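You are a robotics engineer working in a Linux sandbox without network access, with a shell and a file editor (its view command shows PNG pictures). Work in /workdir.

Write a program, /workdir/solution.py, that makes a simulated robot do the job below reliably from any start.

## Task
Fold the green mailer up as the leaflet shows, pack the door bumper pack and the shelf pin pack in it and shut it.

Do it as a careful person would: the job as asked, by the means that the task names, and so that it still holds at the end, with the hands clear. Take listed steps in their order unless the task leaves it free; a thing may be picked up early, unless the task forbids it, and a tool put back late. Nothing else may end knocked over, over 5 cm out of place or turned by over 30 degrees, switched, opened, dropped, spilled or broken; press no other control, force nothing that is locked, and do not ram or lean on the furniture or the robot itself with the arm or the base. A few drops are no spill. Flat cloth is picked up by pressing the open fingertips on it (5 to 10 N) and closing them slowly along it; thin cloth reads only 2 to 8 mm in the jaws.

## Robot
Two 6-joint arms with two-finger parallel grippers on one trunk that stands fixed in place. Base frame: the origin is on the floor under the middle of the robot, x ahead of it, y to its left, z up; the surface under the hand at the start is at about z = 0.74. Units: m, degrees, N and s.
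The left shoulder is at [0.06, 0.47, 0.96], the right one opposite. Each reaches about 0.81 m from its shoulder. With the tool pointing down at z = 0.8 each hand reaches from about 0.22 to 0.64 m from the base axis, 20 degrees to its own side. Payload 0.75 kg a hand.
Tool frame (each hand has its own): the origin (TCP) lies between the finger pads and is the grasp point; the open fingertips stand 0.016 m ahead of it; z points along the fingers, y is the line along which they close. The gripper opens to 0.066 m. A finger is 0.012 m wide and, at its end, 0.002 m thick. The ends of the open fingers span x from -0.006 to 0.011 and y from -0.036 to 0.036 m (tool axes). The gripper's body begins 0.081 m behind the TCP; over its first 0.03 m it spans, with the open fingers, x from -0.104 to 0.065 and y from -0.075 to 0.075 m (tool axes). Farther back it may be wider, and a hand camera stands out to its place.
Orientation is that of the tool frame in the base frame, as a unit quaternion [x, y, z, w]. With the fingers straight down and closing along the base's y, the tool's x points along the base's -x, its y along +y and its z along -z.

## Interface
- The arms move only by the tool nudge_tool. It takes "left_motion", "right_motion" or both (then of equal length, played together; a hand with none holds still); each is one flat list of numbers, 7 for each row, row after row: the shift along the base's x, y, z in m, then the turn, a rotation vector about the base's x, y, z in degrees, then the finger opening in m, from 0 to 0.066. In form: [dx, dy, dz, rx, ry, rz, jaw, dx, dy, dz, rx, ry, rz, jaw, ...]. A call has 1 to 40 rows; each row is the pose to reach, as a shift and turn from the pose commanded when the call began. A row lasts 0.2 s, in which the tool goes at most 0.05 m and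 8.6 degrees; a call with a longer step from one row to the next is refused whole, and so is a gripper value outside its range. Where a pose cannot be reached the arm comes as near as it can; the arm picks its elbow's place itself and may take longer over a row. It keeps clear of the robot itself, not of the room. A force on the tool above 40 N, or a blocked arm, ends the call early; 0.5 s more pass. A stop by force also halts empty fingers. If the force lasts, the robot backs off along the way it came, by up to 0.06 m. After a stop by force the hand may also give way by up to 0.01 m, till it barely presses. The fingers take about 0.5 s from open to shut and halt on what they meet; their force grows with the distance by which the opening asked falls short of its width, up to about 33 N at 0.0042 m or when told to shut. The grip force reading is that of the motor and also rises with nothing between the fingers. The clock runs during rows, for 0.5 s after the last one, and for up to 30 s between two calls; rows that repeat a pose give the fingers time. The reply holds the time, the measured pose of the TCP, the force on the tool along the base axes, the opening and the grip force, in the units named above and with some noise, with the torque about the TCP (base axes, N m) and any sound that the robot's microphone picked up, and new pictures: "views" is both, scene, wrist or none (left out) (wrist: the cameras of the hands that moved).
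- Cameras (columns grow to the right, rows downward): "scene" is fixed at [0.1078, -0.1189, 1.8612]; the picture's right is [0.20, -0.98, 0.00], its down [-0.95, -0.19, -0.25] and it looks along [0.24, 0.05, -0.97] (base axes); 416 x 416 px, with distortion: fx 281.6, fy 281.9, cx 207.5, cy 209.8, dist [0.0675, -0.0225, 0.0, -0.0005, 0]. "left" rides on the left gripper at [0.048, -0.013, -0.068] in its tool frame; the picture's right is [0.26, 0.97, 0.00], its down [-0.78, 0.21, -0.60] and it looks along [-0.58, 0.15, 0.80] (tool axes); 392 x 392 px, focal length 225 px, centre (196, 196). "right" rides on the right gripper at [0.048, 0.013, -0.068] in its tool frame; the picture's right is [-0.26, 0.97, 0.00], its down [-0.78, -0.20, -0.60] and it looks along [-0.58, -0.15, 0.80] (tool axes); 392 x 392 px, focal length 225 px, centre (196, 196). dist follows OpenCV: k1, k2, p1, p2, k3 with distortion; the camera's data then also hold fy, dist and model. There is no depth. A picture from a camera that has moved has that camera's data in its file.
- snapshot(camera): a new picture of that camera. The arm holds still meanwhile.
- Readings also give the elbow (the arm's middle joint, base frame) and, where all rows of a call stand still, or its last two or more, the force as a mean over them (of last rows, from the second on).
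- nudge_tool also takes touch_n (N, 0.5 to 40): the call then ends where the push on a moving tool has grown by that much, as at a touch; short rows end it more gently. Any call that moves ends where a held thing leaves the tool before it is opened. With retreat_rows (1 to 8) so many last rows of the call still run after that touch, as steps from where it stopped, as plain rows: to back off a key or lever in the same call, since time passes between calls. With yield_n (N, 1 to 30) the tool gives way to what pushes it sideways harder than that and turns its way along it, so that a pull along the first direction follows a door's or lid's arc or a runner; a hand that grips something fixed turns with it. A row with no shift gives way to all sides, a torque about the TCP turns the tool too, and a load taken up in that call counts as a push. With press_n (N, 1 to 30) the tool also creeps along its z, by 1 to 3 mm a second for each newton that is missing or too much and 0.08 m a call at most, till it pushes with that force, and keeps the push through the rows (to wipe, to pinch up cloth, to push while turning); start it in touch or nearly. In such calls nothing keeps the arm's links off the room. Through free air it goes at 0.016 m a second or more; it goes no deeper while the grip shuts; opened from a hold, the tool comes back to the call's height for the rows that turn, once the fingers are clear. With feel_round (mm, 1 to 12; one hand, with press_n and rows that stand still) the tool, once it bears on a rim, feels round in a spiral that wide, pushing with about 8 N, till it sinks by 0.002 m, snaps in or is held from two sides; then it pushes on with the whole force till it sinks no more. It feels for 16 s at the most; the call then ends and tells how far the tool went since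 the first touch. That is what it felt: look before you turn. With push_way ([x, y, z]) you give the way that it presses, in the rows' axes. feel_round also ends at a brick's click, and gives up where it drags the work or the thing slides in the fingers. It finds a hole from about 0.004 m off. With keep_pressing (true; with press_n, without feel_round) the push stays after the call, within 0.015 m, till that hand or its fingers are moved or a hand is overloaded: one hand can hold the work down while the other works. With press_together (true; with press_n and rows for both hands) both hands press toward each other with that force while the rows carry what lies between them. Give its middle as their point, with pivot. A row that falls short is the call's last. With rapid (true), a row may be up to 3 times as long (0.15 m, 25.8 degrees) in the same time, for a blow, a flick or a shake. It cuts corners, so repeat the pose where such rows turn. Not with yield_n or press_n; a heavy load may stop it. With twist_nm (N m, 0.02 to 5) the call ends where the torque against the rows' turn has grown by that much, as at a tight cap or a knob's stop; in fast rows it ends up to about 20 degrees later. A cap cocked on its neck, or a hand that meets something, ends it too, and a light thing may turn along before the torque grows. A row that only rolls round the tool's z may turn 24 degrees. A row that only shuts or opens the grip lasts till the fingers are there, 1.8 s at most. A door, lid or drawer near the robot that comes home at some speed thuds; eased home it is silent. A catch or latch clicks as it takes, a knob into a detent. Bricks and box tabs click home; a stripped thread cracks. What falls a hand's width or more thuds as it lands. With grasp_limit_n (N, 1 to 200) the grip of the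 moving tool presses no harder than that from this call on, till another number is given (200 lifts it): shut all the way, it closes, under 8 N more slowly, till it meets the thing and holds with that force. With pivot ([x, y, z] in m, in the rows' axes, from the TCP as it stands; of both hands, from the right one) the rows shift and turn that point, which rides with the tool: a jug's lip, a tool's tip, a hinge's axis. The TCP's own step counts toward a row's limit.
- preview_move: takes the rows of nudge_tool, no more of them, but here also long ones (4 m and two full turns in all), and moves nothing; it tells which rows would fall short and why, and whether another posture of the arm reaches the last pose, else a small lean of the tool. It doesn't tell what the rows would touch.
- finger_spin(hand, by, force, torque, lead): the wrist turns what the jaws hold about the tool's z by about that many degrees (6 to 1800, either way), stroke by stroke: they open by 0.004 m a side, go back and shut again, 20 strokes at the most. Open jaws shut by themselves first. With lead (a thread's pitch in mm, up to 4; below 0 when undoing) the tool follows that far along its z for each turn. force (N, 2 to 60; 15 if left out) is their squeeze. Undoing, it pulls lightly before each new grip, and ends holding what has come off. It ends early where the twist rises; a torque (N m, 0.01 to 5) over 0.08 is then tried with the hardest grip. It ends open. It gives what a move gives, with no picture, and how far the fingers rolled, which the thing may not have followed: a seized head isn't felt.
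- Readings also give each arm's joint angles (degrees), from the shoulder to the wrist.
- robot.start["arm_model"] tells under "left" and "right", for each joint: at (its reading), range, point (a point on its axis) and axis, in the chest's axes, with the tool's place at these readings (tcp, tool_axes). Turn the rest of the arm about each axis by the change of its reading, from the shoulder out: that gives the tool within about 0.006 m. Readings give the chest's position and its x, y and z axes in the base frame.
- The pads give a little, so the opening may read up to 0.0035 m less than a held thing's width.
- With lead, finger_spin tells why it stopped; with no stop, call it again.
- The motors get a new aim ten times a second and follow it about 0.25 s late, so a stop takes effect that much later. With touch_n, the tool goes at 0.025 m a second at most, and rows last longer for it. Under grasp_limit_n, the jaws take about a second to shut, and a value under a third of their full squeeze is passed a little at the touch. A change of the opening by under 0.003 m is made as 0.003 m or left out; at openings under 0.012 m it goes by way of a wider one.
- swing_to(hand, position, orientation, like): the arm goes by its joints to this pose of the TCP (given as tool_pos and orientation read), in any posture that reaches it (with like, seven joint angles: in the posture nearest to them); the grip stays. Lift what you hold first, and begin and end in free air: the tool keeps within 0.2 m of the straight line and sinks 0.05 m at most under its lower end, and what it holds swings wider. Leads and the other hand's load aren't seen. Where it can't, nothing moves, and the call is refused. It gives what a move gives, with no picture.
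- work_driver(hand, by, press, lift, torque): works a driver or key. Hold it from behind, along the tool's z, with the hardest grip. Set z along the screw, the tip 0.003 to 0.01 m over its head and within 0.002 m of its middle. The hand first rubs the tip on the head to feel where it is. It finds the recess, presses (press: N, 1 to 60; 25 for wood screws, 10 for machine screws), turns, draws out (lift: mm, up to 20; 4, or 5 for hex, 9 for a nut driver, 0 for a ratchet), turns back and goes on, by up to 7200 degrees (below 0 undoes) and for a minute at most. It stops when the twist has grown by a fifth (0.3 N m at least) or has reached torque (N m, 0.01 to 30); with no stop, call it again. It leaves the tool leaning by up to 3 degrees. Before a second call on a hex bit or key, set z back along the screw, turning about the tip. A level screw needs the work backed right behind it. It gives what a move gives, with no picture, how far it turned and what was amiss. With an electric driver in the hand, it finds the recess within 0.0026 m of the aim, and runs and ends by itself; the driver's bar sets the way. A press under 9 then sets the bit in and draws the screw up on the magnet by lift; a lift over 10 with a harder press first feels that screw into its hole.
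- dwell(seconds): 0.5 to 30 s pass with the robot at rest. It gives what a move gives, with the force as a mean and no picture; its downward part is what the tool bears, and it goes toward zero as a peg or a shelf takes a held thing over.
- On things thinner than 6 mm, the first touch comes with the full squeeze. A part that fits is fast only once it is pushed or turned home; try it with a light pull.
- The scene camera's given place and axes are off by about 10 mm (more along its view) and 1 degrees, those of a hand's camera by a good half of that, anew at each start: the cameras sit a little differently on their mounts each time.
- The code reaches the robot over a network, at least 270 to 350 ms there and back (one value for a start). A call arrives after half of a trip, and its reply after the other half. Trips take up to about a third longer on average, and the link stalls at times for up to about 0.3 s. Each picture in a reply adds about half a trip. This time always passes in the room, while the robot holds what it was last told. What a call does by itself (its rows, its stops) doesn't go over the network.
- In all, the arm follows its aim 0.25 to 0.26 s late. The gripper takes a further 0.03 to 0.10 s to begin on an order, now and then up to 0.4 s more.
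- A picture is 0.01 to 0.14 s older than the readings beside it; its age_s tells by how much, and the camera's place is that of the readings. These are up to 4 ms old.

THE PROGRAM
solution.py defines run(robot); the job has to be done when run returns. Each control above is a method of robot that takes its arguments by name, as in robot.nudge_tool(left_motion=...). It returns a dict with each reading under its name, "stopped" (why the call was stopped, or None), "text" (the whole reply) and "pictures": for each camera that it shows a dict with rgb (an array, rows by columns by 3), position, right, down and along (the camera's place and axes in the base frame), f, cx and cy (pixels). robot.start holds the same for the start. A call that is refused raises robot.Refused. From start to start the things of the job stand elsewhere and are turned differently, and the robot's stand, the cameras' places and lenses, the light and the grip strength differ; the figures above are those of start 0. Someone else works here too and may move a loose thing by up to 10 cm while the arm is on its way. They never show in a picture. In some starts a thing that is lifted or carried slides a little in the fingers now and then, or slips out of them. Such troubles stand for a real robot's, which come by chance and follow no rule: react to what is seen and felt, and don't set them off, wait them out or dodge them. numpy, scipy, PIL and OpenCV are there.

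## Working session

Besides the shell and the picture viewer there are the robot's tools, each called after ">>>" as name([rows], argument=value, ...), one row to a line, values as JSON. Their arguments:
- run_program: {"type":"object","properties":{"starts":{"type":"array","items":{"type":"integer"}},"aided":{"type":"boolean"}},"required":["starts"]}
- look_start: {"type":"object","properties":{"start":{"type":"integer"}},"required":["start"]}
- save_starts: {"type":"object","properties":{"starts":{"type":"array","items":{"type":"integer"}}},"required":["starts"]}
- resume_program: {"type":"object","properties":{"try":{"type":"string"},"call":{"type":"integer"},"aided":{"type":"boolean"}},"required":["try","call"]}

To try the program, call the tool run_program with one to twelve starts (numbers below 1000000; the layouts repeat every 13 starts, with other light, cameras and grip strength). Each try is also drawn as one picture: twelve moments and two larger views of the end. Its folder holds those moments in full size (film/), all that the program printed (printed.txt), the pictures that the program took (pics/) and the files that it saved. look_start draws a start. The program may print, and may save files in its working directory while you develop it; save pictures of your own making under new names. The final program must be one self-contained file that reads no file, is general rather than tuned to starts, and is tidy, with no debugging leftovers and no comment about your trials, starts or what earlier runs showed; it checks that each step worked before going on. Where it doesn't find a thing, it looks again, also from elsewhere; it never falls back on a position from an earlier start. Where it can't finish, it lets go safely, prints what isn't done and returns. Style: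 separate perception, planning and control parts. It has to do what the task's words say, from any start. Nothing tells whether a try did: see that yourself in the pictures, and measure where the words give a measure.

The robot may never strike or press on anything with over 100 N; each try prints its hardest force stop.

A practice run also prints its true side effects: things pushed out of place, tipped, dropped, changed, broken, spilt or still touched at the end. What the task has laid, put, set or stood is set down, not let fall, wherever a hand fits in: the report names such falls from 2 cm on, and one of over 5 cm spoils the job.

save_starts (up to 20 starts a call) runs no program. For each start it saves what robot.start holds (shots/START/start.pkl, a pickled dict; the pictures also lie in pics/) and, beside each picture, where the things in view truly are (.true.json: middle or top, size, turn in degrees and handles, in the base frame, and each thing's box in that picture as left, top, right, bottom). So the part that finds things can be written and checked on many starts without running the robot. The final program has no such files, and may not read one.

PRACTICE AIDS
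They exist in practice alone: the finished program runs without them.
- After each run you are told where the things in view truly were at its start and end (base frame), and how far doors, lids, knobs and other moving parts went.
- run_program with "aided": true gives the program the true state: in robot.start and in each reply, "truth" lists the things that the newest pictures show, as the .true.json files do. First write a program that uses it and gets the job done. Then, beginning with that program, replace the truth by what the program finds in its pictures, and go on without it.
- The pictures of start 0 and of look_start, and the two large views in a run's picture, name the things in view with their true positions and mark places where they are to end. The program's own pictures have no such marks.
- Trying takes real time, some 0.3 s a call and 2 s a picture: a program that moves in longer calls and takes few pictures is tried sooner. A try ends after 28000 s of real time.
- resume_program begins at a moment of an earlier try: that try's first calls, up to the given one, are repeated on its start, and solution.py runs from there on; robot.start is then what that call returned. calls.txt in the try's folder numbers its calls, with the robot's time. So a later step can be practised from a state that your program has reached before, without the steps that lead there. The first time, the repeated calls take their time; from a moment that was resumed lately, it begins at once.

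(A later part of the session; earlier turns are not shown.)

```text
truly, parts that move: green mailer right front ear turns from 90 (shut) to 0 (open) degrees: -0 at the start, -51.2 to 156.6 on the way, 89.6 at the end; green mailer front wall turns from 90 (shut) to 0 (open) degrees: 0 at the start, 0 to 152.7 on the way, 89.3 at the end; green mailer left back ear turns from 90 (shut) to 0 (open) degrees: 0 at the start, -33.9 to 148.2 on the way, 89.6 at the end; green mailer right outer wall turns from 90 (shut) to 0 (open) degrees: 0 at the start, -0.5 to 91.7 on the way, 89.6 at the end; green mailer left outer wall turns from 90 (shut) to 0 (open) degrees: 0 at the start, 0 to 90.4 on the way, 89.6 at the end; green mailer left wall top turns from 90 (shut) to 0 (open) degrees: 0 at the start, 0 to 98 on the way, 91.6 at the end; green mailer left inner wall turns from 90 (shut) to 0 (open) degrees: 0 at the start, 0 to 116 on the way, 87.7 at the end; green mailer right wall top turns from 90 (shut) to 0 (open) degrees: 0 at the start, -0.2 to 97.9 on the way, 93.4 at the end
The mailer is folded, packed and shut.

start 156: the program ran to its end; ended at 1530 s after 477 calls; force stops 0; side effects: none; picture: runs/087_start156/film.png
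truly, at the start (base frame, m): green mailer middle [0.355, 0.027, 0.741], turned -66.0 degrees; door bumper pack middle [0.399, -0.295, 0.749], turned 178.0 degrees; green mailer inside top [0.359, 0.029, 0.743], turned -66.0 degrees; shelf pin pack middle [0.365, 0.353, 0.749], turned 111.0 degrees; green mailer right front ear middle [0.323, -0.129, 0.741], turned to -0.0 degrees (shut 90.0, open 0.0); green mailer right outer wall middle [0.411, -0.095, 0.741], turned to 0.0 degrees (shut 90.0, open 0.0); green mailer right wall top middle [0.425, -0.127, 0.741], turned to 0.0 degrees (shut 90.0, open 0.0); green mailer right inner wall middle [0.44, -0.158, 0.741], turned to 0.0 degrees (shut 90.0, open 0.0); green mailer front wall middle [0.269, -0.012, 0.741], turned to 0.0 degrees (shut 90.0, open 0.0); green mailer right back ear middle [0.494, -0.051, 0.741], turned to 0.0 degrees (shut 90.0, open 0.0); green mailer left outer wall middle [0.3, 0.15, 0.741], turned to 0.0 degrees (shut 90.0, open 0.0); green mailer left wall top middle [0.285, 0.182, 0.741], turned to 0.0 degrees (shut 90.0, open 0.0); green mailer left back ear middle [0.388, 0.184, 0.741], turned to 0.0 degrees (shut 90.0, open 0.0); green mailer left inner wall middle [0.271, 0.213, 0.741], turned to 0.0 degrees (shut 90.0, open 0.0); green mailer left front ear middle [0.216, 0.106, 0.741], turned to -0.0 degrees (shut 90.0, open 0.0); green mailer back wall middle [0.442, 0.067, 0.741], turned to -0.0 degrees (shut 90.0, open 0.0)
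truly, at the end (base frame, m): green mailer right wall top middle [0.361, -0.107, 0.804], turned to 93.6 degrees (shut 90.0, open 0.0); green mailer left wall top middle [0.343, 0.093, 0.804], turned to 92.3 degrees (shut 90.0, open 0.0); green mailer right lid wing middle [0.36, -0.098, 0.779], turned to 92.0 degrees (shut 90.0, open 0.0); green mailer left lid wing middle [0.344, 0.083, 0.779], turned to 92.6 degrees (shut 90.0, open 0.0); green mailer left outer wall middle [0.343, 0.096, 0.773], turned to 89.6 degrees (shut 90.0, open 0.0); green mailer right outer wall middle [0.362, -0.11, 0.773], turned to 89.6 degrees (shut 90.0, open 0.0); green mailer left inner wall middle [0.344, 0.089, 0.773], turned to 87.1 degrees (shut 90.0, open 0.0); green mailer right inner wall middle [0.361, -0.103, 0.773], turned to 85.8 degrees (shut 90.0, open 0.0); green mailer lid middle [0.353, -0.007, 0.802], turned to 91.0 degrees (shut 90.0, open 0.0); green mailer front wall middle [0.288, -0.013, 0.773], turned to 89.2 degrees (shut 90.0, open 0.0); green mailer tuck flap middle [0.291, -0.013, 0.772], turned to 88.6 degrees (shut 90.0, open 0.0); green mailer back wall middle [0.415, -0.001, 0.773], turned to 91.2 degrees (shut 90.0, open 0.0); mailer leaflet middle [0.645, -0.445, 0.873], turned -96.0 degrees
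truly, parts that move: green mailer right front ear turns from 90 (shut) to 0 (open) degrees: -0 at the start, -50 to 157.6 on the way, 89.6 at the end; green mailer right outer wall turns from 90 (shut) to 0 (open) degrees: 0 at the start, -1 to 90.5 on the way, 89.6 at the end; green mailer right wall top turns from 90 (shut) to 0 (open) degrees: 0 at the start, -0.6 to 97.9 on the way, 93.6 at the end; green mailer right inner wall turns from 90 (shut) to 0 (open) degrees: 0 at the start, 0 to 110.3 on the way, 85.8 at the end; green mailer front wall turns from 90 (shut) to 0 (open) degrees: 0 at the start, 0 to 152.4 on the way, 89.2 at the end; green mailer right back ear turns from 90 (shut) to 0 (open) degrees: 0 at the start, -37.7 to 153 on the way, 89.6 at the end; green mailer left outer wall turns from 90 (shut) to 0 (open) degrees: 0 at the start, 0 to 92.1 on the way, 89.6 at the end; green mailer left wall top turns from 90 (shut) to 0 (open) degrees: 0 at the start, 0 to 98.3 on the way, 92.3 at the end
The mailer is folded, packed and shut.

start 157: the program ran to its end; ended at 1524 s after 465 calls; force stops 0; side effects: none; picture: runs/087_start157/film.png
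truly, at the start (base frame, m): green mailer middle [0.271, 0.039, 0.741], turned -101.0 degrees; door bumper pack middle [0.37, -0.211, 0.749], turned 131.0 degrees; green mailer inside top [0.275, 0.039, 0.743], turned -101.0 degrees; shelf pin pack middle [0.575, 0.235, 0.749], turned -8.0 degrees; green mailer right back ear middle [0.339, -0.105, 0.741], turned to 0.0 degrees (shut 90.0, open 0.0); green mailer right outer wall middle [0.245, -0.093, 0.741], turned to 0.0 degrees (shut 90.0, open 0.0); green mailer right lid wing middle [0.436, -0.11, 0.741], turned to 0.0 degrees (shut 90.0, open 0.0); green mailer back wall middle [0.365, 0.021, 0.741], turned to -0.0 degrees (shut 90.0, open 0.0); green mailer right wall top middle [0.239, -0.128, 0.741], turned to 0.0 degrees (shut 90.0, open 0.0); green mailer right inner wall middle [0.232, -0.161, 0.741], turned to 0.0 degrees (shut 90.0, open 0.0); green mailer lid middle [0.457, 0.003, 0.741], turned to -0.0 degrees (shut 90.0, open 0.0); green mailer left back ear middle [0.388, 0.148, 0.741], turned to 0.0 degrees (shut 90.0, open 0.0); green mailer left inner wall middle [0.309, 0.24, 0.741], turned to 0.0 degrees (shut 90.0, open 0.0); green mailer left wall top middle [0.303, 0.206, 0.741], turned to 0.0 degrees (shut 90.0, open 0.0); green mailer left outer wall middle [0.296, 0.172, 0.741], turned to 0.0 degrees (shut 90.0, open 0.0); green mailer left lid wing middle [0.48, 0.117, 0.741], turned to 0.0 degrees (shut 90.0, open 0.0)
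truly, at the end (base frame, m): green mailer right wall top middle [0.358, -0.112, 0.804], turned to 93.3 degrees (shut 90.0, open 0.0); green mailer left wall top middle [0.336, 0.087, 0.804], turned to 93.8 degrees (shut 90.0, open 0.0); green mailer right lid wing middle [0.357, -0.103, 0.779], turned to 92.4 degrees (shut 90.0, open 0.0); green mailer left lid wing middle [0.337, 0.078, 0.779], turned to 92.6 degrees (shut 90.0, open 0.0); green mailer right outer wall middle [0.358, -0.115, 0.773], turned to 89.6 degrees (shut 90.0, open 0.0); green mailer left outer wall middle [0.335, 0.091, 0.773], turned to 89.6 degrees (shut 90.0, open 0.0); green mailer right inner wall middle [0.357, -0.108, 0.773], turned to 86.0 degrees (shut 90.0, open 0.0); green mailer left inner wall middle [0.336, 0.083, 0.773], turned to 85.6 degrees (shut 90.0, open 0.0); green mailer lid middle [0.347, -0.012, 0.802], turned to 91.1 degrees (shut 90.0, open 0.0); green mailer front wall middle [0.283, -0.019, 0.773], turned to 89.4 degrees (shut 90.0, open 0.0); green mailer tuck flap middle [0.286, -0.019, 0.772], turned to 88.5 degrees (shut 90.0, open 0.0); green mailer back wall middle [0.41, -0.005, 0.773], turned to 91.0 degrees (shut 90.0, open 0.0); mailer leaflet middle [0.643, -0.347, 0.873], turned -79.0 degrees
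truly, parts that move: green mailer right back ear turns from 90 (shut) to 0 (open) degrees: 0 at the start, -31.6 to 152.8 on the way, 89.6 at the end; green mailer right outer wall turns from 90 (shut) to 0 (open) degrees: 0 at the start, -1.3 to 90.6 on the way, 89.6 at the end; green mailer right lid wing turns from 90 (shut) to 0 (open) degrees: 0 at the start, 0 to 156.7 on the way, 92.4 at the end; green mailer back wall turns from 90 (shut) to 0 (open) degrees: -0 at the start, -0.1 to 102.3 on the way, 91 at the end; green mailer right wall top turns from 90 (shut) to 0 (open) degrees: 0 at the start, -0.3 to 94.1 on the way, 93.3 at the end; green mailer right inner wall turns from 90 (shut) to 0 (open) degrees: 0 at the start, 0 to 116.8 on the way, 86 at the end; green mailer lid turns from 90 (shut) to 0 (open) degrees: -0 at the start, -57.3 to 91.1 on the way, 91.1 at the end; green mailer left back ear turns from 90 (shut) to 0 (open) degrees: 0 at the start, -31.6 to 149.5 on the way, 89.6 at the end
The mailer is folded, packed and shut.

start 158: the program ran to its end; ended at 1557 s after 475 calls; force stops 0; side effects: none; picture: runs/087_start158/film.png
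truly, at the start (base frame, m): green mailer middle [0.391, 0.169, 0.741], turned -59.0 degrees; door bumper pack middle [0.458, -0.232, 0.749], turned -157.0 degrees; green mailer inside top [0.394, 0.171, 0.743], turned -59.0 degrees; shelf pin pack middle [0.522, 0.496, 0.749], turned 164.0 degrees; green mailer left wall top middle [0.302, 0.314, 0.741], turned to 0.0 degrees (shut 90.0, open 0.0); green mailer left inner wall middle [0.285, 0.343, 0.741], turned to 0.0 degrees (shut 90.0, open 0.0); green mailer left back ear middle [0.404, 0.328, 0.741], turned to 0.0 degrees (shut 90.0, open 0.0); green mailer left outer wall middle [0.321, 0.284, 0.741], turned to 0.0 degrees (shut 90.0, open 0.0); green mailer left lid wing middle [0.493, 0.367, 0.741], turned to 0.0 degrees (shut 90.0, open 0.0); green mailer left front ear middle [0.243, 0.229, 0.741], turned to -0.0 degrees (shut 90.0, open 0.0); green mailer back wall middle [0.473, 0.219, 0.741], turned to -0.0 degrees (shut 90.0, open 0.0); green mailer right front ear middle [0.378, 0.01, 0.741], turned to -0.0 degrees (shut 90.0, open 0.0); green mailer lid middle [0.553, 0.268, 0.741], turned to -0.0 degrees (shut 90.0, open 0.0); green mailer front wall middle [0.31, 0.119, 0.741], turned to 0.0 degrees (shut 90.0, open 0.0); green mailer right outer wall middle [0.461, 0.054, 0.741], turned to 0.0 degrees (shut 90.0, open 0.0); green mailer right wall top middle [0.48, 0.024, 0.741], turned to 0.0 degrees (shut 90.0, open 0.0)
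truly, at the end (base frame, m): green mailer right wall top middle [0.349, -0.111, 0.804], turned to 93.5 degrees (shut 90.0, open 0.0); green mailer left wall top middle [0.334, 0.089, 0.804], turned to 93.7 degrees (shut 90.0, open 0.0); green mailer right lid wing middle [0.349, -0.101, 0.779], turned to 93.6 degrees (shut 90.0, open 0.0); green mailer left lid wing middle [0.335, 0.079, 0.779], turned to 93.0 degrees (shut 90.0, open 0.0); green mailer right outer wall middle [0.35, -0.114, 0.773], turned to 89.6 degrees (shut 90.0, open 0.0); green mailer left outer wall middle [0.334, 0.092, 0.773], turned to 89.6 degrees (shut 90.0, open 0.0); green mailer right inner wall middle [0.349, -0.107, 0.773], turned to 85.8 degrees (shut 90.0, open 0.0); green mailer left inner wall middle [0.334, 0.085, 0.773], turned to 85.6 degrees (shut 90.0, open 0.0); green mailer lid middle [0.342, -0.011, 0.802], turned to 91.1 degrees (shut 90.0, open 0.0); green mailer front wall middle [0.278, -0.016, 0.773], turned to 89.4 degrees (shut 90.0, open 0.0); green mailer tuck flap middle [0.281, -0.016, 0.772], turned to 88.5 degrees (shut 90.0, open 0.0); green mailer back wall middle [0.405, -0.006, 0.773], turned to 91.0 degrees (shut 90.0, open 0.0); mailer leaflet middle [0.683, -0.274, 0.873], turned -94.0 degrees
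truly, parts that move: green mailer left wall top turns from 90 (shut) to 0 (open) degrees: 0 at the start, -0.2 to 98 on the way, 93.7 at the end; green mailer left inner wall turns from 90 (shut) to 0 (open) degrees: 0 at the start, 0 to 113.1 on the way, 85.6 at the end; green mailer left back ear turns from 90 (shut) to 0 (open) degrees: 0 at the start, -34.7 to 148.2 on the way, 89.6 at the end; green mailer left outer wall turns from 90 (shut) to 0 (open) degrees: 0 at the start, 0 to 90.5 on the way, 89.6 at the end; green mailer left lid wing turns from 90 (shut) to 0 (open) degrees: 0 at the start, -12.1 to 157.6 on the way, 93 at the end; green mailer left front ear turns from 90 (shut) to 0 (open) degrees: -0 at the start, -53.9 to 151.2 on the way, 89.6 at the end; green mailer back wall turns from 90 (shut) to 0 (open) degrees: -0 at the start, -0 to 103.6 on the way, 91 at the end; green mailer right front ear turns from 90 (shut) to 0 (open) degrees: -0 at the start, -53.9 to 159.9 on the way, 89.6 at the end
Backing off, as the shelf pin pack is not between the fingers
The mailer is folded, packed and shut.

start 159: the program ran to its end; ended at 1456 s after 441 calls; force stops 0; side effects: none; picture: runs/087_start159/film.png
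truly, at the start (base frame, m): green mailer middle [0.32, -0.081, 0.741], turned -81.0 degrees; door bumper pack middle [0.381, -0.388, 0.749], turned 30.0 degrees; green mailer inside top [0.324, -0.081, 0.743], turned -81.0 degrees; shelf pin pack middle [0.485, 0.217, 0.749], turned -20.0 degrees; green mailer right outer wall middle [0.341, -0.214, 0.741], turned to 0.0 degrees (shut 90.0, open 0.0); green mailer right wall top middle [0.347, -0.249, 0.741], turned to 0.0 degrees (shut 90.0, open 0.0); green mailer right inner wall middle [0.353, -0.283, 0.741], turned to 0.0 degrees (shut 90.0, open 0.0); green mailer right back ear middle [0.433, -0.193, 0.741], turned to 0.0 degrees (shut 90.0, open 0.0); green mailer right front ear middle [0.247, -0.223, 0.741], turned to -0.0 degrees (shut 90.0, open 0.0); green mailer back wall middle [0.414, -0.066, 0.741], turned to -0.0 degrees (shut 90.0, open 0.0); green mailer front wall middle [0.226, -0.096, 0.741], turned to 0.0 degrees (shut 90.0, open 0.0); green mailer right lid wing middle [0.527, -0.165, 0.741], turned to 0.0 degrees (shut 90.0, open 0.0); green mailer left outer wall middle [0.298, 0.052, 0.741], turned to 0.0 degrees (shut 90.0, open 0.0); green mailer left wall top middle [0.293, 0.086, 0.741], turned to 0.0 degrees (shut 90.0, open 0.0); green mailer left inner wall middle [0.287, 0.12, 0.741], turned to 0.0 degrees (shut 90.0, open 0.0); green mailer left front ear middle [0.206, 0.031, 0.741], turned to -0.0 degrees (shut 90.0, open 0.0)
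truly, at the end (base frame, m): green mailer right wall top middle [0.351, -0.111, 0.804], turned to 93.4 degrees (shut 90.0, open 0.0); green mailer left wall top middle [0.327, 0.088, 0.804], turned to 92.6 degrees (shut 90.0, open 0.0); green mailer left lid wing middle [0.328, 0.079, 0.779], turned to 91.8 degrees (shut 90.0, open 0.0); green mailer right lid wing middle [0.35, -0.102, 0.779], turned to 92.4 degrees (shut 90.0, open 0.0); green mailer left outer wall middle [0.327, 0.091, 0.773], turned to 89.6 degrees (shut 90.0, open 0.0); green mailer right outer wall middle [0.351, -0.115, 0.773], turned to 89.6 degrees (shut 90.0, open 0.0); green mailer left inner wall middle [0.328, 0.084, 0.773], turned to 86.8 degrees (shut 90.0, open 0.0); green mailer right inner wall middle [0.351, -0.108, 0.773], turned to 85.9 degrees (shut 90.0, open 0.0); green mailer lid middle [0.34, -0.012, 0.802], turned to 91.0 degrees (shut 90.0, open 0.0); green mailer front wall middle [0.275, -0.02, 0.773], turned to 89.3 degrees (shut 90.0, open 0.0); green mailer tuck flap middle [0.278, -0.019, 0.772], turned to 88.6 degrees (shut 90.0, open 0.0); green mailer back wall middle [0.402, -0.004, 0.773], turned to 91.1 degrees (shut 90.0, open 0.0)
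truly, parts that move: green mailer right outer wall turns from 90 (shut) to 0 (open) degrees: 0 at the start, -0.1 to 90.5 on the way, 89.6 at the end; green mailer right wall top turns from 90 (shut) to 0 (open) degrees: 0 at the start, -0.2 to 94.8 on the way, 93.4 at the end; green mailer right inner wall turns from 90 (shut) to 0 (open) degrees: 0 at the start, 0 to 117.8 on the way, 85.9 at the end; green mailer right back ear turns from 90 (shut) to 0 (open) degrees: 0 at the start, -52.8 to 150.4 on the way, 89.6 at the end; green mailer right front ear turns from 90 (shut) to 0 (open) degrees: -0 at the start, -31.8 to 159.2 on the way, 89.6 at the end; green mailer back wall turns from 90 (shut) to 0 (open) degrees: -0 at the start, -0.1 to 103.6 on the way, 91.1 at the end; green mailer front wall turns from 90 (shut) to 0 (open) degrees: 0 at the start, 0 to 147.8 on the way, 89.3 at the end; green mailer right lid wing turns from 90 (shut) to 0 (open) degrees: 0 at the start, 0 to 156.2 on the way, 92.4 at the end
The mailer is folded, packed and shut.

start 160: the program ran to its end; ended at 1571 s after 489 calls; force stops 0; side effects: none; picture: runs/087_start160/film.png
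truly, at the start (base frame, m): green mailer middle [0.334, 0.038, 0.741], turned -94.0 degrees; door bumper pack middle [0.454, -0.21, 0.749], turned 110.0 degrees; green mailer inside top [0.338, 0.038, 0.743], turned -94.0 degrees; shelf pin pack middle [0.48, 0.357, 0.749], turned -172.0 degrees; green mailer left outer wall middle [0.344, 0.173, 0.741], turned to 0.0 degrees (shut 90.0, open 0.0); green mailer left wall top middle [0.347, 0.207, 0.741], turned to 0.0 degrees (shut 90.0, open 0.0); green mailer left back ear middle [0.437, 0.159, 0.741], turned to 0.0 degrees (shut 90.0, open 0.0); green mailer left inner wall middle [0.349, 0.241, 0.741], turned to 0.0 degrees (shut 90.0, open 0.0); green mailer left front ear middle [0.25, 0.173, 0.741], turned to -0.0 degrees (shut 90.0, open 0.0); green mailer back wall middle [0.429, 0.031, 0.741], turned to -0.0 degrees (shut 90.0, open 0.0); green mailer left lid wing middle [0.533, 0.139, 0.741], turned to 0.0 degrees (shut 90.0, open 0.0); green mailer right front ear middle [0.23, -0.083, 0.741], turned to -0.0 degrees (shut 90.0, open 0.0); green mailer right outer wall middle [0.323, -0.097, 0.741], turned to 0.0 degrees (shut 90.0, open 0.0); green mailer right wall top middle [0.321, -0.131, 0.741], turned to 0.0 degrees (shut 90.0, open 0.0); green mailer front wall middle [0.239, 0.045, 0.741], turned to 0.0 degrees (shut 90.0, open 0.0); green mailer right inner wall middle [0.318, -0.166, 0.741], turned to 0.0 degrees (shut 90.0, open 0.0)
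truly, at the end (base frame, m): green mailer right wall top middle [0.354, -0.104, 0.804], turned to 93.4 degrees (shut 90.0, open 0.0); green mailer left wall top middle [0.331, 0.095, 0.804], turned to 93.7 degrees (shut 90.0, open 0.0); green mailer left lid wing middle [0.332, 0.087, 0.779], turned to 89.3 degrees (shut 90.0, open 0.0); green mailer right lid wing middle [0.353, -0.095, 0.779], turned to 92.4 degrees (shut 90.0, open 0.0); green mailer left outer wall middle [0.331, 0.098, 0.773], turned to 89.6 degrees (shut 90.0, open 0.0); green mailer right outer wall middle [0.354, -0.108, 0.773], turned to 89.6 degrees (shut 90.0, open 0.0); green mailer left inner wall middle [0.332, 0.091, 0.773], turned to 85.7 degrees (shut 90.0, open 0.0); green mailer right inner wall middle [0.353, -0.101, 0.773], turned to 86.0 degrees (shut 90.0, open 0.0); green mailer lid middle [0.343, -0.005, 0.802], turned to 91.0 degrees (shut 90.0, open 0.0); green mailer front wall middle [0.279, -0.012, 0.773], turned to 89.3 degrees (shut 90.0, open 0.0); green mailer tuck flap middle [0.282, -0.012, 0.772], turned to 88.6 degrees (shut 90.0, open 0.0); green mailer back wall middle [0.406, 0.002, 0.773], turned to 91.1 degrees (shut 90.0, open 0.0); mailer leaflet middle [0.674, -0.296, 0.873], turned -100.0 degrees
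truly, parts that move: green mailer left outer wall turns from 90 (shut) to 0 (open) degrees: 0 at the start, 0 to 90.4 on the way, 89.6 at the end; green mailer left wall top turns from 90 (shut) to 0 (open) degrees: 0 at the start, -0.5 to 98 on the way, 93.7 at the end; green mailer left back ear turns from 90 (shut) to 0 (open) degrees: 0 at the start, -55.9 to 154.6 on the way, 89.6 at the end; green mailer left inner wall turns from 90 (shut) to 0 (open) degrees: 0 at the start, 0 to 114.2 on the way, 85.7 at the end; green mailer left front ear turns from 90 (shut) to 0 (open) degrees: -0 at the start, -56.7 to 155.8 on the way, 89.6 at the end; green mailer back wall turns from 90 (shut) to 0 (open) degrees: -0 at the start, -0 to 99.6 on the way, 91.1 at the end; green mailer left lid wing turns from 90 (shut) to 0 (open) degrees: 0 at the start, -8.5 to 164.4 on the way, 89.3 at the end; green mailer right front ear turns from 90 (shut) to 0 (open) degrees: -0 at the start, -56.7 to 158.2 on the way, 89.6 at the end
Backing off, as the shelf pin pack is not between the fingers
The mailer is folded, packed and shut.

start 161: the program ran to its end; ended at 1626 s after 502 calls; force stops 1, the hardest at 40 N; side effects: none; picture: runs/087_start161/film.png
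truly, at the start (base frame, m): green mailer middle [0.369, 0.166, 0.741], turned -81.0 degrees; door bumper pack middle [0.478, -0.191, 0.749], turned 8.0 degrees; green mailer inside top [0.373, 0.167, 0.743], turned -81.0 degrees; shelf pin pack middle [0.604, 0.399, 0.749], turned -91.0 degrees; green mailer right wall top middle [0.396, -0.001, 0.741], turned to 0.0 degrees (shut 90.0, open 0.0); green mailer right outer wall middle [0.39, 0.033, 0.741], turned to 0.0 degrees (shut 90.0, open 0.0); green mailer right inner wall middle [0.401, -0.035, 0.741], turned to 0.0 degrees (shut 90.0, open 0.0); green mailer right front ear middle [0.296, 0.025, 0.741], turned to -0.0 degrees (shut 90.0, open 0.0); green mailer right back ear middle [0.482, 0.054, 0.741], turned to 0.0 degrees (shut 90.0, open 0.0); green mailer front wall middle [0.275, 0.151, 0.741], turned to 0.0 degrees (shut 90.0, open 0.0); green mailer back wall middle [0.463, 0.182, 0.741], turned to -0.0 degrees (shut 90.0, open 0.0); green mailer right lid wing middle [0.575, 0.082, 0.741], turned to 0.0 degrees (shut 90.0, open 0.0); green mailer left outer wall middle [0.347, 0.3, 0.741], turned to 0.0 degrees (shut 90.0, open 0.0); green mailer left front ear middle [0.255, 0.279, 0.741], turned to -0.0 degrees (shut 90.0, open 0.0); green mailer left wall top middle [0.342, 0.334, 0.741], turned to 0.0 degrees (shut 90.0, open 0.0); green mailer left inner wall middle [0.337, 0.368, 0.741], turned to 0.0 degrees (shut 90.0, open 0.0)
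truly, at the end (base frame, m): green mailer right wall top middle [0.354, -0.106, 0.804], turned to 93.5 degrees (shut 90.0, open 0.0); green mailer left wall top middle [0.334, 0.093, 0.804], turned to 93.5 degrees (shut 90.0, open 0.0); green mailer right lid wing middle [0.353, -0.098, 0.779], turned to 91.4 degrees (shut 90.0, open 0.0); green mailer left lid wing middle [0.335, 0.084, 0.779], turned to 92.6 degrees (shut 90.0, open 0.0); green mailer right outer wall middle [0.354, -0.11, 0.773], turned to 89.6 degrees (shut 90.0, open 0.0); green mailer left outer wall middle [0.334, 0.097, 0.773], turned to 89.6 degrees (shut 90.0, open 0.0); green mailer right inner wall middle [0.353, -0.102, 0.773], turned to 85.9 degrees (shut 90.0, open 0.0); green mailer left inner wall middle [0.335, 0.089, 0.773], turned to 85.9 degrees (shut 90.0, open 0.0); green mailer lid middle [0.344, -0.006, 0.802], turned to 91.0 degrees (shut 90.0, open 0.0); green mailer front wall middle [0.28, -0.013, 0.773], turned to 89.3 degrees (shut 90.0, open 0.0); green mailer tuck flap middle [0.283, -0.012, 0.772], turned to 88.6 degrees (shut 90.0, open 0.0); green mailer back wall middle [0.407, 0.0, 0.773], turned to 91.1 degrees (shut 90.0, open 0.0); mailer leaflet middle [0.704, -0.326, 0.873], turned -95.0 degrees
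truly, parts that move: green mailer right wall top turns from 90 (shut) to 0 (open) degrees: 0 at the start, -0.2 to 97.5 on the way, 93.5 at the end; green mailer right outer wall turns from 90 (shut) to 0 (open) degrees: 0 at the start, -1 to 90.9 on the way, 89.6 at the end; green mailer right inner wall turns from 90 (shut) to 0 (open) degrees: 0 at the start, 0 to 117.8 on the way, 85.9 at the end; green mailer right front ear turns from 90 (shut) to 0 (open) degrees: -0 at the start, -48.2 to 155.3 on the way, 89.6 at the end; green mailer right back ear turns from 90 (shut) to 0 (open) degrees: 0 at the start, -55.1 to 151.8 on the way, 89.5 at the end; green mailer front wall turns from 90 (shut) to 0 (open) degrees: 0 at the start, 0 to 151.9 on the way, 89.3 at the end; green mailer back wall turns from 90 (shut) to 0 (open) degrees: -0 at the start, -0 to 103.2 on the way, 91.1 at the end; green mailer right lid wing turns from 90 (shut) to 0 (open) degrees: 0 at the start, 0 to 155 on the way, 91.4 at the end
Backing off, as a move was cut short: stopped in row 7 (right hand): the force on the tool passed its limit at 40 N (the readings are from after the stop); the commanded pose is now the measured one
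Backing off, as the door bumper pack is not between the fingers
The mailer is folded, packed and shut.

start 162: the program ran to its end; ended at 1779 s after 573 calls; force stops 0; side effects: none; picture: runs/087_start162/film.png
truly, at the start (base frame, m): green mailer middle [0.291, -0.011, 0.741], turned -106.0 degrees; door bumper pack middle [0.417, -0.334, 0.749], turned 32.0 degrees; green mailer inside top [0.295, -0.012, 0.743], turned -106.0 degrees; shelf pin pack middle [0.58, 0.253, 0.749], turned -43.0 degrees; green mailer right lid wing middle [0.444, -0.174, 0.741], turned to 0.0 degrees (shut 90.0, open 0.0); mailer leaflet middle [0.625, -0.416, 0.873], turned -93.0 degrees; green mailer right inner wall middle [0.236, -0.208, 0.741], turned to 0.0 degrees (shut 90.0, open 0.0); green mailer lid middle [0.474, -0.062, 0.741], turned to -0.0 degrees (shut 90.0, open 0.0); green mailer tuck flap middle [0.561, -0.086, 0.741], turned to -0.0 degrees (shut 90.0, open 0.0); green mailer back wall middle [0.383, -0.037, 0.741], turned to -0.0 degrees (shut 90.0, open 0.0); green mailer left lid wing middle [0.506, 0.049, 0.741], turned to 0.0 degrees (shut 90.0, open 0.0); green mailer left back ear middle [0.417, 0.087, 0.741], turned to 0.0 degrees (shut 90.0, open 0.0); green mailer front wall middle [0.199, 0.014, 0.741], turned to 0.0 degrees (shut 90.0, open 0.0)
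truly, at the end (base frame, m): green mailer right wall top middle [0.353, -0.102, 0.804], turned to 93.4 degrees (shut 90.0, open 0.0); green mailer left wall top middle [0.33, 0.097, 0.804], turned to 93.1 degrees (shut 90.0, open 0.0); green mailer left lid wing middle [0.331, 0.088, 0.779], turned to 91.8 degrees (shut 90.0, open 0.0); green mailer right lid wing middle [0.352, -0.093, 0.779], turned to 92.6 degrees (shut 90.0, open 0.0); green mailer left outer wall middle [0.329, 0.1, 0.773], turned to 89.6 degrees (shut 90.0, open 0.0); green mailer right outer wall middle [0.353, -0.105, 0.773], turned to 89.6 degrees (shut 90.0, open 0.0); green mailer left inner wall middle [0.33, 0.093, 0.773], turned to 86.2 degrees (shut 90.0, open 0.0); green mailer right inner wall middle [0.352, -0.098, 0.773], turned to 85.9 degrees (shut 90.0, open 0.0); green mailer lid middle [0.342, -0.002, 0.802], turned to 91.0 degrees (shut 90.0, open 0.0); green mailer front wall middle [0.277, -0.01, 0.773], turned to 89.2 degrees (shut 90.0, open 0.0); green mailer tuck flap middle [0.28, -0.009, 0.772], turned to 88.6 degrees (shut 90.0, open 0.0); green mailer back wall middle [0.404, 0.005, 0.773], turned to 91.1 degrees (shut 90.0, open 0.0); mailer leaflet middle [0.625, -0.416, 0.873], turned -93.0 degrees
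truly, parts that move: green mailer right lid wing turns from 90 (shut) to 0 (open) degrees: 0 at the start, 0 to 156.7 on the way, 92.6 at the end; green mailer right inner wall turns from 90 (shut) to 0 (open) degrees: 0 at the start, 0 to 113.9 on the way, 85.9 at the end; green mailer lid turns from 90 (shut) to 0 (open) degrees: -0 at the start, -67.9 to 91 on the way, 91 at the end; green mailer tuck flap turns from 90 (shut) to 0 (open) degrees: -0 at the start, -0.2 to 130.7 on the way, 88.6 at the end; green mailer back wall turns from 90 (shut) to 0 (open) degrees: -0 at the start, -0 to 102.3 on the way, 91.1 at the end; green mailer left lid wing turns from 90 (shut) to 0 (open) degrees: 0 at the start, -11.8 to 156.2 on the way, 91.8 at the end; green mailer left back ear turns from 90 (shut) to 0 (open) degrees: 0 at the start, -57.6 to 152.2 on the way, 89.6 at the end; green mailer front wall turns from 90 (shut) to 0 (open) degrees: 0 at the start, 0 to 151.8 on the way, 89.2 at the end
Backing off, as the left inner does not come off the table
Backing off, as the left inner does not come off the table
The mailer is folded, packed and shut.

start 163: the program ran to its end; ended at 1475 s after 462 calls; force stops 0; side effects: none; picture: runs/087_start163/film.png
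truly, at the start (base frame, m): green mailer middle [0.292, 0.019, 0.741], turned -62.0 degrees; door bumper pack middle [0.235, -0.256, 0.749], turned -99.0 degrees; green mailer inside top [0.296, 0.021, 0.743], turned -62.0 degrees; shelf pin pack middle [0.267, 0.354, 0.749], turned -77.0 degrees; green mailer right outer wall middle [0.355, -0.101, 0.741], turned to 0.0 degrees (shut 90.0, open 0.0); green mailer right wall top middle [0.371, -0.132, 0.741], turned to 0.0 degrees (shut 90.0, open 0.0); green mailer right front ear middle [0.269, -0.139, 0.741], turned to -0.0 degrees (shut 90.0, open 0.0); green mailer right inner wall middle [0.387, -0.162, 0.741], turned to 0.0 degrees (shut 90.0, open 0.0); green mailer left lid wing middle [0.407, 0.21, 0.741], turned to 0.0 degrees (shut 90.0, open 0.0); green mailer right back ear middle [0.435, -0.051, 0.741], turned to 0.0 degrees (shut 90.0, open 0.0); green mailer left back ear middle [0.316, 0.176, 0.741], turned to 0.0 degrees (shut 90.0, open 0.0); green mailer front wall middle [0.208, -0.026, 0.741], turned to 0.0 degrees (shut 90.0, open 0.0); green mailer back wall middle [0.377, 0.063, 0.741], turned to -0.0 degrees (shut 90.0, open 0.0); green mailer lid middle [0.46, 0.107, 0.741], turned to 0.0 degrees (shut 90.0, open 0.0); green mailer left outer wall middle [0.229, 0.138, 0.741], turned to 0.0 degrees (shut 90.0, open 0.0); green mailer tuck flap middle [0.54, 0.149, 0.741], turned to -0.0 degrees (shut 90.0, open 0.0)
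truly, at the end (base frame, m): green mailer left wall top middle [0.332, 0.09, 0.804], turned to 93.7 degrees (shut 90.0, open 0.0); green mailer right wall top middle [0.353, -0.109, 0.804], turned to 93.6 degrees (shut 90.0, open 0.0); green mailer left lid wing middle [0.333, 0.082, 0.779], turned to 89.6 degrees (shut 90.0, open 0.0); green mailer left outer wall middle [0.331, 0.093, 0.773], turned to 89.6 degrees (shut 90.0, open 0.0); green mailer right lid wing middle [0.352, -0.101, 0.779], turned to 89.0 degrees (shut 90.0, open 0.0); green mailer left inner wall middle [0.332, 0.086, 0.773], turned to 85.7 degrees (shut 90.0, open 0.0); green mailer right outer wall middle [0.353, -0.112, 0.773], turned to 89.6 degrees (shut 90.0, open 0.0); green mailer right inner wall middle [0.352, -0.105, 0.773], turned to 85.7 degrees (shut 90.0, open 0.0); green mailer lid middle [0.343, -0.009, 0.802], turned to 91.4 degrees (shut 90.0, open 0.0); green mailer front wall middle [0.278, -0.016, 0.773], turned to 89.4 degrees (shut 90.0, open 0.0); green mailer tuck flap middle [0.281, -0.016, 0.772], turned to 88.1 degrees (shut 90.0, open 0.0); green mailer back wall middle [0.406, -0.003, 0.773], turned to 90.7 degrees (shut 90.0, open 0.0); mailer leaflet middle [0.621, -0.447, 0.873], turned -71.0 degrees
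truly, parts that move: green mailer right outer wall turns from 90 (shut) to 0 (open) degrees: 0 at the start, -0.8 to 91.1 on the way, 89.6 at the end; green mailer right wall top turns from 90 (shut) to 0 (open) degrees: 0 at the start, -0.1 to 98.3 on the way, 93.6 at the end; green mailer right front ear turns from 90 (shut) to 0 (open) degrees: -0 at the start, -46.4 to 154.7 on the way, 89.6 at the end; green mailer right inner wall turns from 90 (shut) to 0 (open) degrees: 0 at the start, 0 to 116.2 on the way, 85.7 at the end; green mailer left lid wing turns from 90 (shut) to 0 (open) degrees: 0 at the start, -10.4 to 157.4 on the way, 89.6 at the end; green mailer right back ear turns from 90 (shut) to 0 (open) degrees: 0 at the start, -48.6 to 151.6 on the way, 89.6 at the end; green mailer left back ear turns from 90 (shut) to 0 (open) degrees: 0 at the start, -48.6 to 154.6 on the way, 89.6 at the end; green mailer front wall turns from 90 (shut) to 0 (open) degrees: 0 at the start, 0 to 151.4 on the way, 89.4 at the end
The mailer is folded, packed and shut.

start 164: the program ran to its end; ended at 1477 s after 446 calls; force stops 0; side effects: none; picture: runs/087_start164/film.png
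truly, at the start (base frame, m): green mailer middle [0.278, -0.066, 0.741], turned -101.0 degrees; door bumper pack middle [0.35, -0.409, 0.749], turned -67.0 degrees; green mailer inside top [0.282, -0.067, 0.743], turned -101.0 degrees; shelf pin pack middle [0.407, 0.286, 0.749], turned 27.0 degrees; green mailer left outer wall middle [0.305, 0.066, 0.741], turned to 0.0 degrees (shut 90.0, open 0.0); green mailer left back ear middle [0.396, 0.041, 0.741], turned to 0.0 degrees (shut 90.0, open 0.0); green mailer left wall top middle [0.312, 0.1, 0.741], turned to 0.0 degrees (shut 90.0, open 0.0); green mailer left inner wall middle [0.318, 0.134, 0.741], turned to 0.0 degrees (shut 90.0, open 0.0); green mailer back wall middle [0.372, -0.085, 0.741], turned to -0.0 degrees (shut 90.0, open 0.0); green mailer left front ear middle [0.211, 0.079, 0.741], turned to -0.0 degrees (shut 90.0, open 0.0); green mailer left lid wing middle [0.488, 0.009, 0.741], turned to 0.0 degrees (shut 90.0, open 0.0); green mailer right lid wing middle [0.442, -0.217, 0.741], turned to 0.0 degrees (shut 90.0, open 0.0); green mailer right back ear middle [0.345, -0.211, 0.741], turned to 0.0 degrees (shut 90.0, open 0.0); green mailer front wall middle [0.185, -0.047, 0.741], turned to 0.0 degrees (shut 90.0, open 0.0); green mailer lid middle [0.464, -0.104, 0.741], turned to -0.0 degrees (shut 90.0, open 0.0); green mailer right wall top middle [0.244, -0.233, 0.741], turned to 0.0 degrees (shut 90.0, open 0.0)
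truly, at the end (base frame, m): green mailer right wall top middle [0.353, -0.106, 0.804], turned to 93.2 degrees (shut 90.0, open 0.0); green mailer left wall top middle [0.327, 0.093, 0.804], turned to 92.8 degrees (shut 90.0, open 0.0); green mailer right lid wing middle [0.352, -0.097, 0.779], turned to 91.0 degrees (shut 90.0, open 0.0); green mailer left lid wing middle [0.328, 0.084, 0.779], turned to 91.0 degrees (shut 90.0, open 0.0); green mailer right outer wall middle [0.354, -0.109, 0.773], turned to 89.6 degrees (shut 90.0, open 0.0); green mailer left outer wall middle [0.327, 0.096, 0.773], turned to 89.6 degrees (shut 90.0, open 0.0); green mailer right inner wall middle [0.353, -0.102, 0.773], turned to 86.2 degrees (shut 90.0, open 0.0); green mailer left inner wall middle [0.328, 0.089, 0.773], turned to 86.5 degrees (shut 90.0, open 0.0); green mailer lid middle [0.341, -0.006, 0.802], turned to 91.0 degrees (shut 90.0, open 0.0); green mailer front wall middle [0.276, -0.015, 0.773], turned to 89.3 degrees (shut 90.0, open 0.0); green mailer tuck flap middle [0.279, -0.014, 0.772], turned to 88.6 degrees (shut 90.0, open 0.0); green mailer back wall middle [0.403, 0.002, 0.773], turned to 91.1 degrees (shut 90.0, open 0.0)
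truly, parts that move: green mailer left outer wall turns from 90 (shut) to 0 (open) degrees: 0 at the start, 0 to 91 on the way, 89.6 at the end; green mailer left back ear turns from 90 (shut) to 0 (open) degrees: 0 at the start, -44.4 to 150.9 on the way, 89.6 at the end; green mailer left wall top turns from 90 (shut) to 0 (open) degrees: 0 at the start, 0 to 98.1 on the way, 92.8 at the end; green mailer left inner wall turns from 90 (shut) to 0 (open) degrees: 0 at the start, 0 to 113.3 on the way, 86.5 at the end; green mailer back wall turns from 90 (shut) to 0 (open) degrees: -0 at the start, -0 to 104.2 on the way, 91.1 at the end; green mailer left front ear turns from 90 (shut) to 0 (open) degrees: -0 at the start, -45.3 to 152.8 on the way, 89.6 at the end; green mailer left lid wing turns from 90 (shut) to 0 (open) degrees: 0 at the start, -11.7 to 155.6 on the way, 91 at the end; green mailer right lid wing turns from 90 (shut) to 0 (open) degrees: 0 at the start, 0 to 156.4 on the way, 91 at the end
The mailer is folded, packed and shut.
```

```bash
cd /workdir; cmp solution.py dev/final_v5.py && echo same
python3 - <<'E'
import glob, numpy as np
from PIL import Image, ImageDraw
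W=Image.new('RGB',(6*220,4*220))
for i,s in enumerate(range(153,165)):
    fs=sorted(f for f in glob.glob('/workdir/runs/087_start%d/pics/*.png'%s) if 'left' in f)
    for j,f in enumerate((fs[-3],fs[-1])):
        im=Image.open(f).convert('RGB').crop((50,10,330,290)).resize((220,220))
        ImageDraw.Draw(im).text((3,3),'%d %s'%(s,f.split('/')[-1]),fill=(255,0,0))
        W.paste(im,((i%6)*220,(2*(i//6)+j)*220))
W.save('/workdir/v/m.png')
E
ls runs/087_start162/pics/*.png | xargs -n1 basename | sed 's/.png//' | tr '\n' ' '
```

```text
same
000_left 000_right 000_scene 003_left 004_right 007_left 008_right 012_left 013_right 017_left 018_right 021_left 022_right 026_left 027_right 030_left 031_right 034_left 035_right 040_left 041_right 045_left 048_left 063_left 064_right 067_right 069_right 082_left 083_right 094_left 095_right 105_right 112_right 119_right 128_left 129_right 140_left 141_right 150_left 156_left 183_left 184_right 194_left 195_right 219_left 220_right 243_left 244_right 254_left 260_left 267_left 273_left 279_left 286_left 306_left 307_right 316_left 323_left 329_left 335_left 342_left 348_left 368_left 369_right 378_left 387_left 388_right 396_right 403_right 410_left 411_right 426_left 427_right 454_left 455_right 464_left 465_right 493_left 494_right 503_left 504_right 522_left 523_right 539_left 540_right 558_left 559_right 569_left 570_right 572_right 574_right 586_left 587_right 589_left 591_left 605_left 606_right 625_left 626_right 630_left 631_right 
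```

View /workdir/v/m.png

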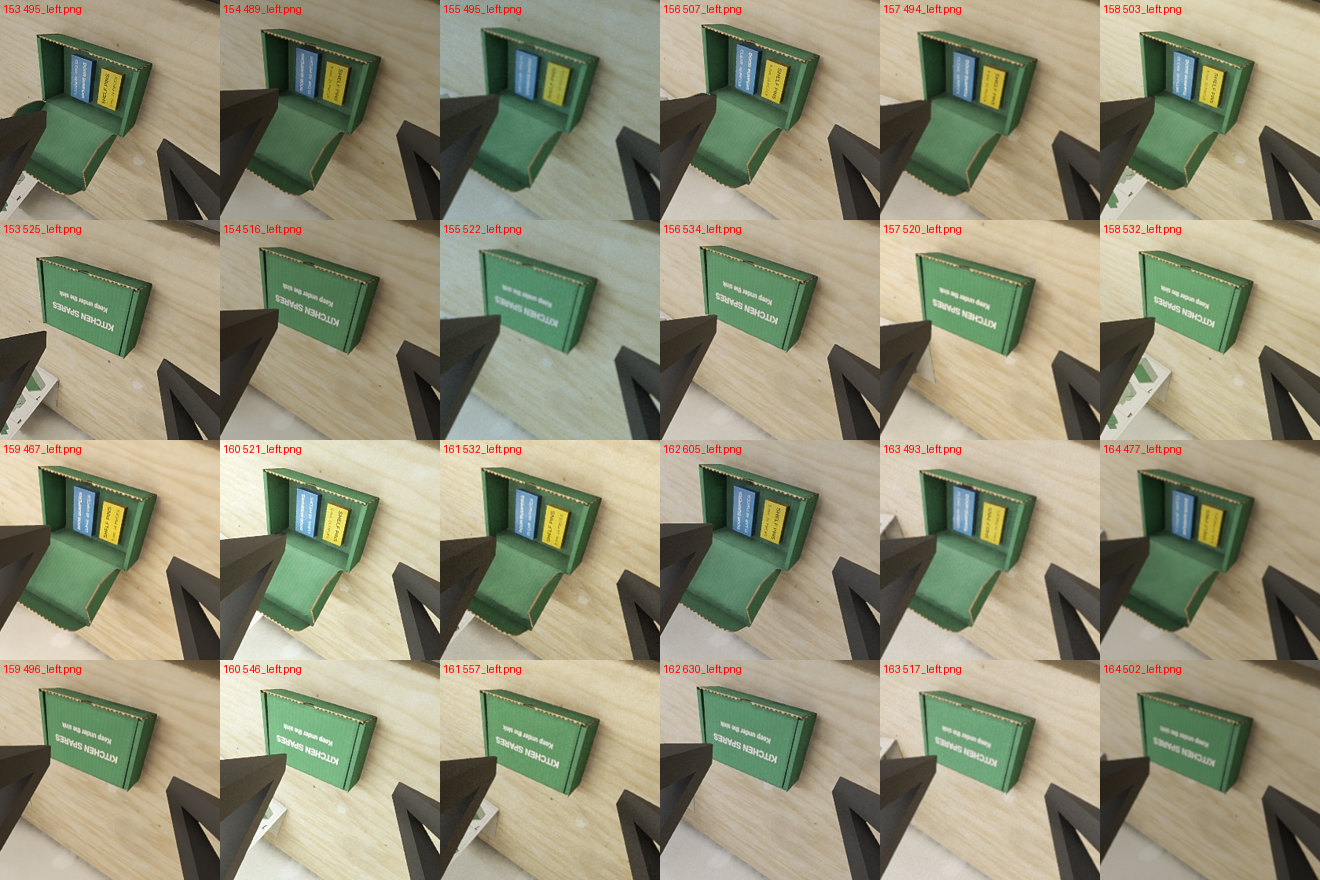

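```bash
cd /workdir && cmp solution.py dev/final_v5.py && echo identical && python3 -m py_compile solution.py && echo compiles && wc -l solution.py && grep -nE "open\(|pickle|truth|imwrite|\.save\(|np\.load|imread" solution.py | head; grep -niE "#.*(start [0-9]|trial|run [0-9]|earlier run|debug)" solution.py | head; ls -d */ | head -30
```

```text
identical
compiles
2002 solution.py
1745:            left_open = lambda: [name for name in names if self.ear_open(name)]
1746:            self.achieve(lambda: not left_open(), lambda: self.push_ears(hand, left_open()), *names)
1748:    def ear_open(self, name):
1985:    def reopen(self):
__pycache__/
dev/
pics/
runs/
shots/
src/
start0/
v/
```

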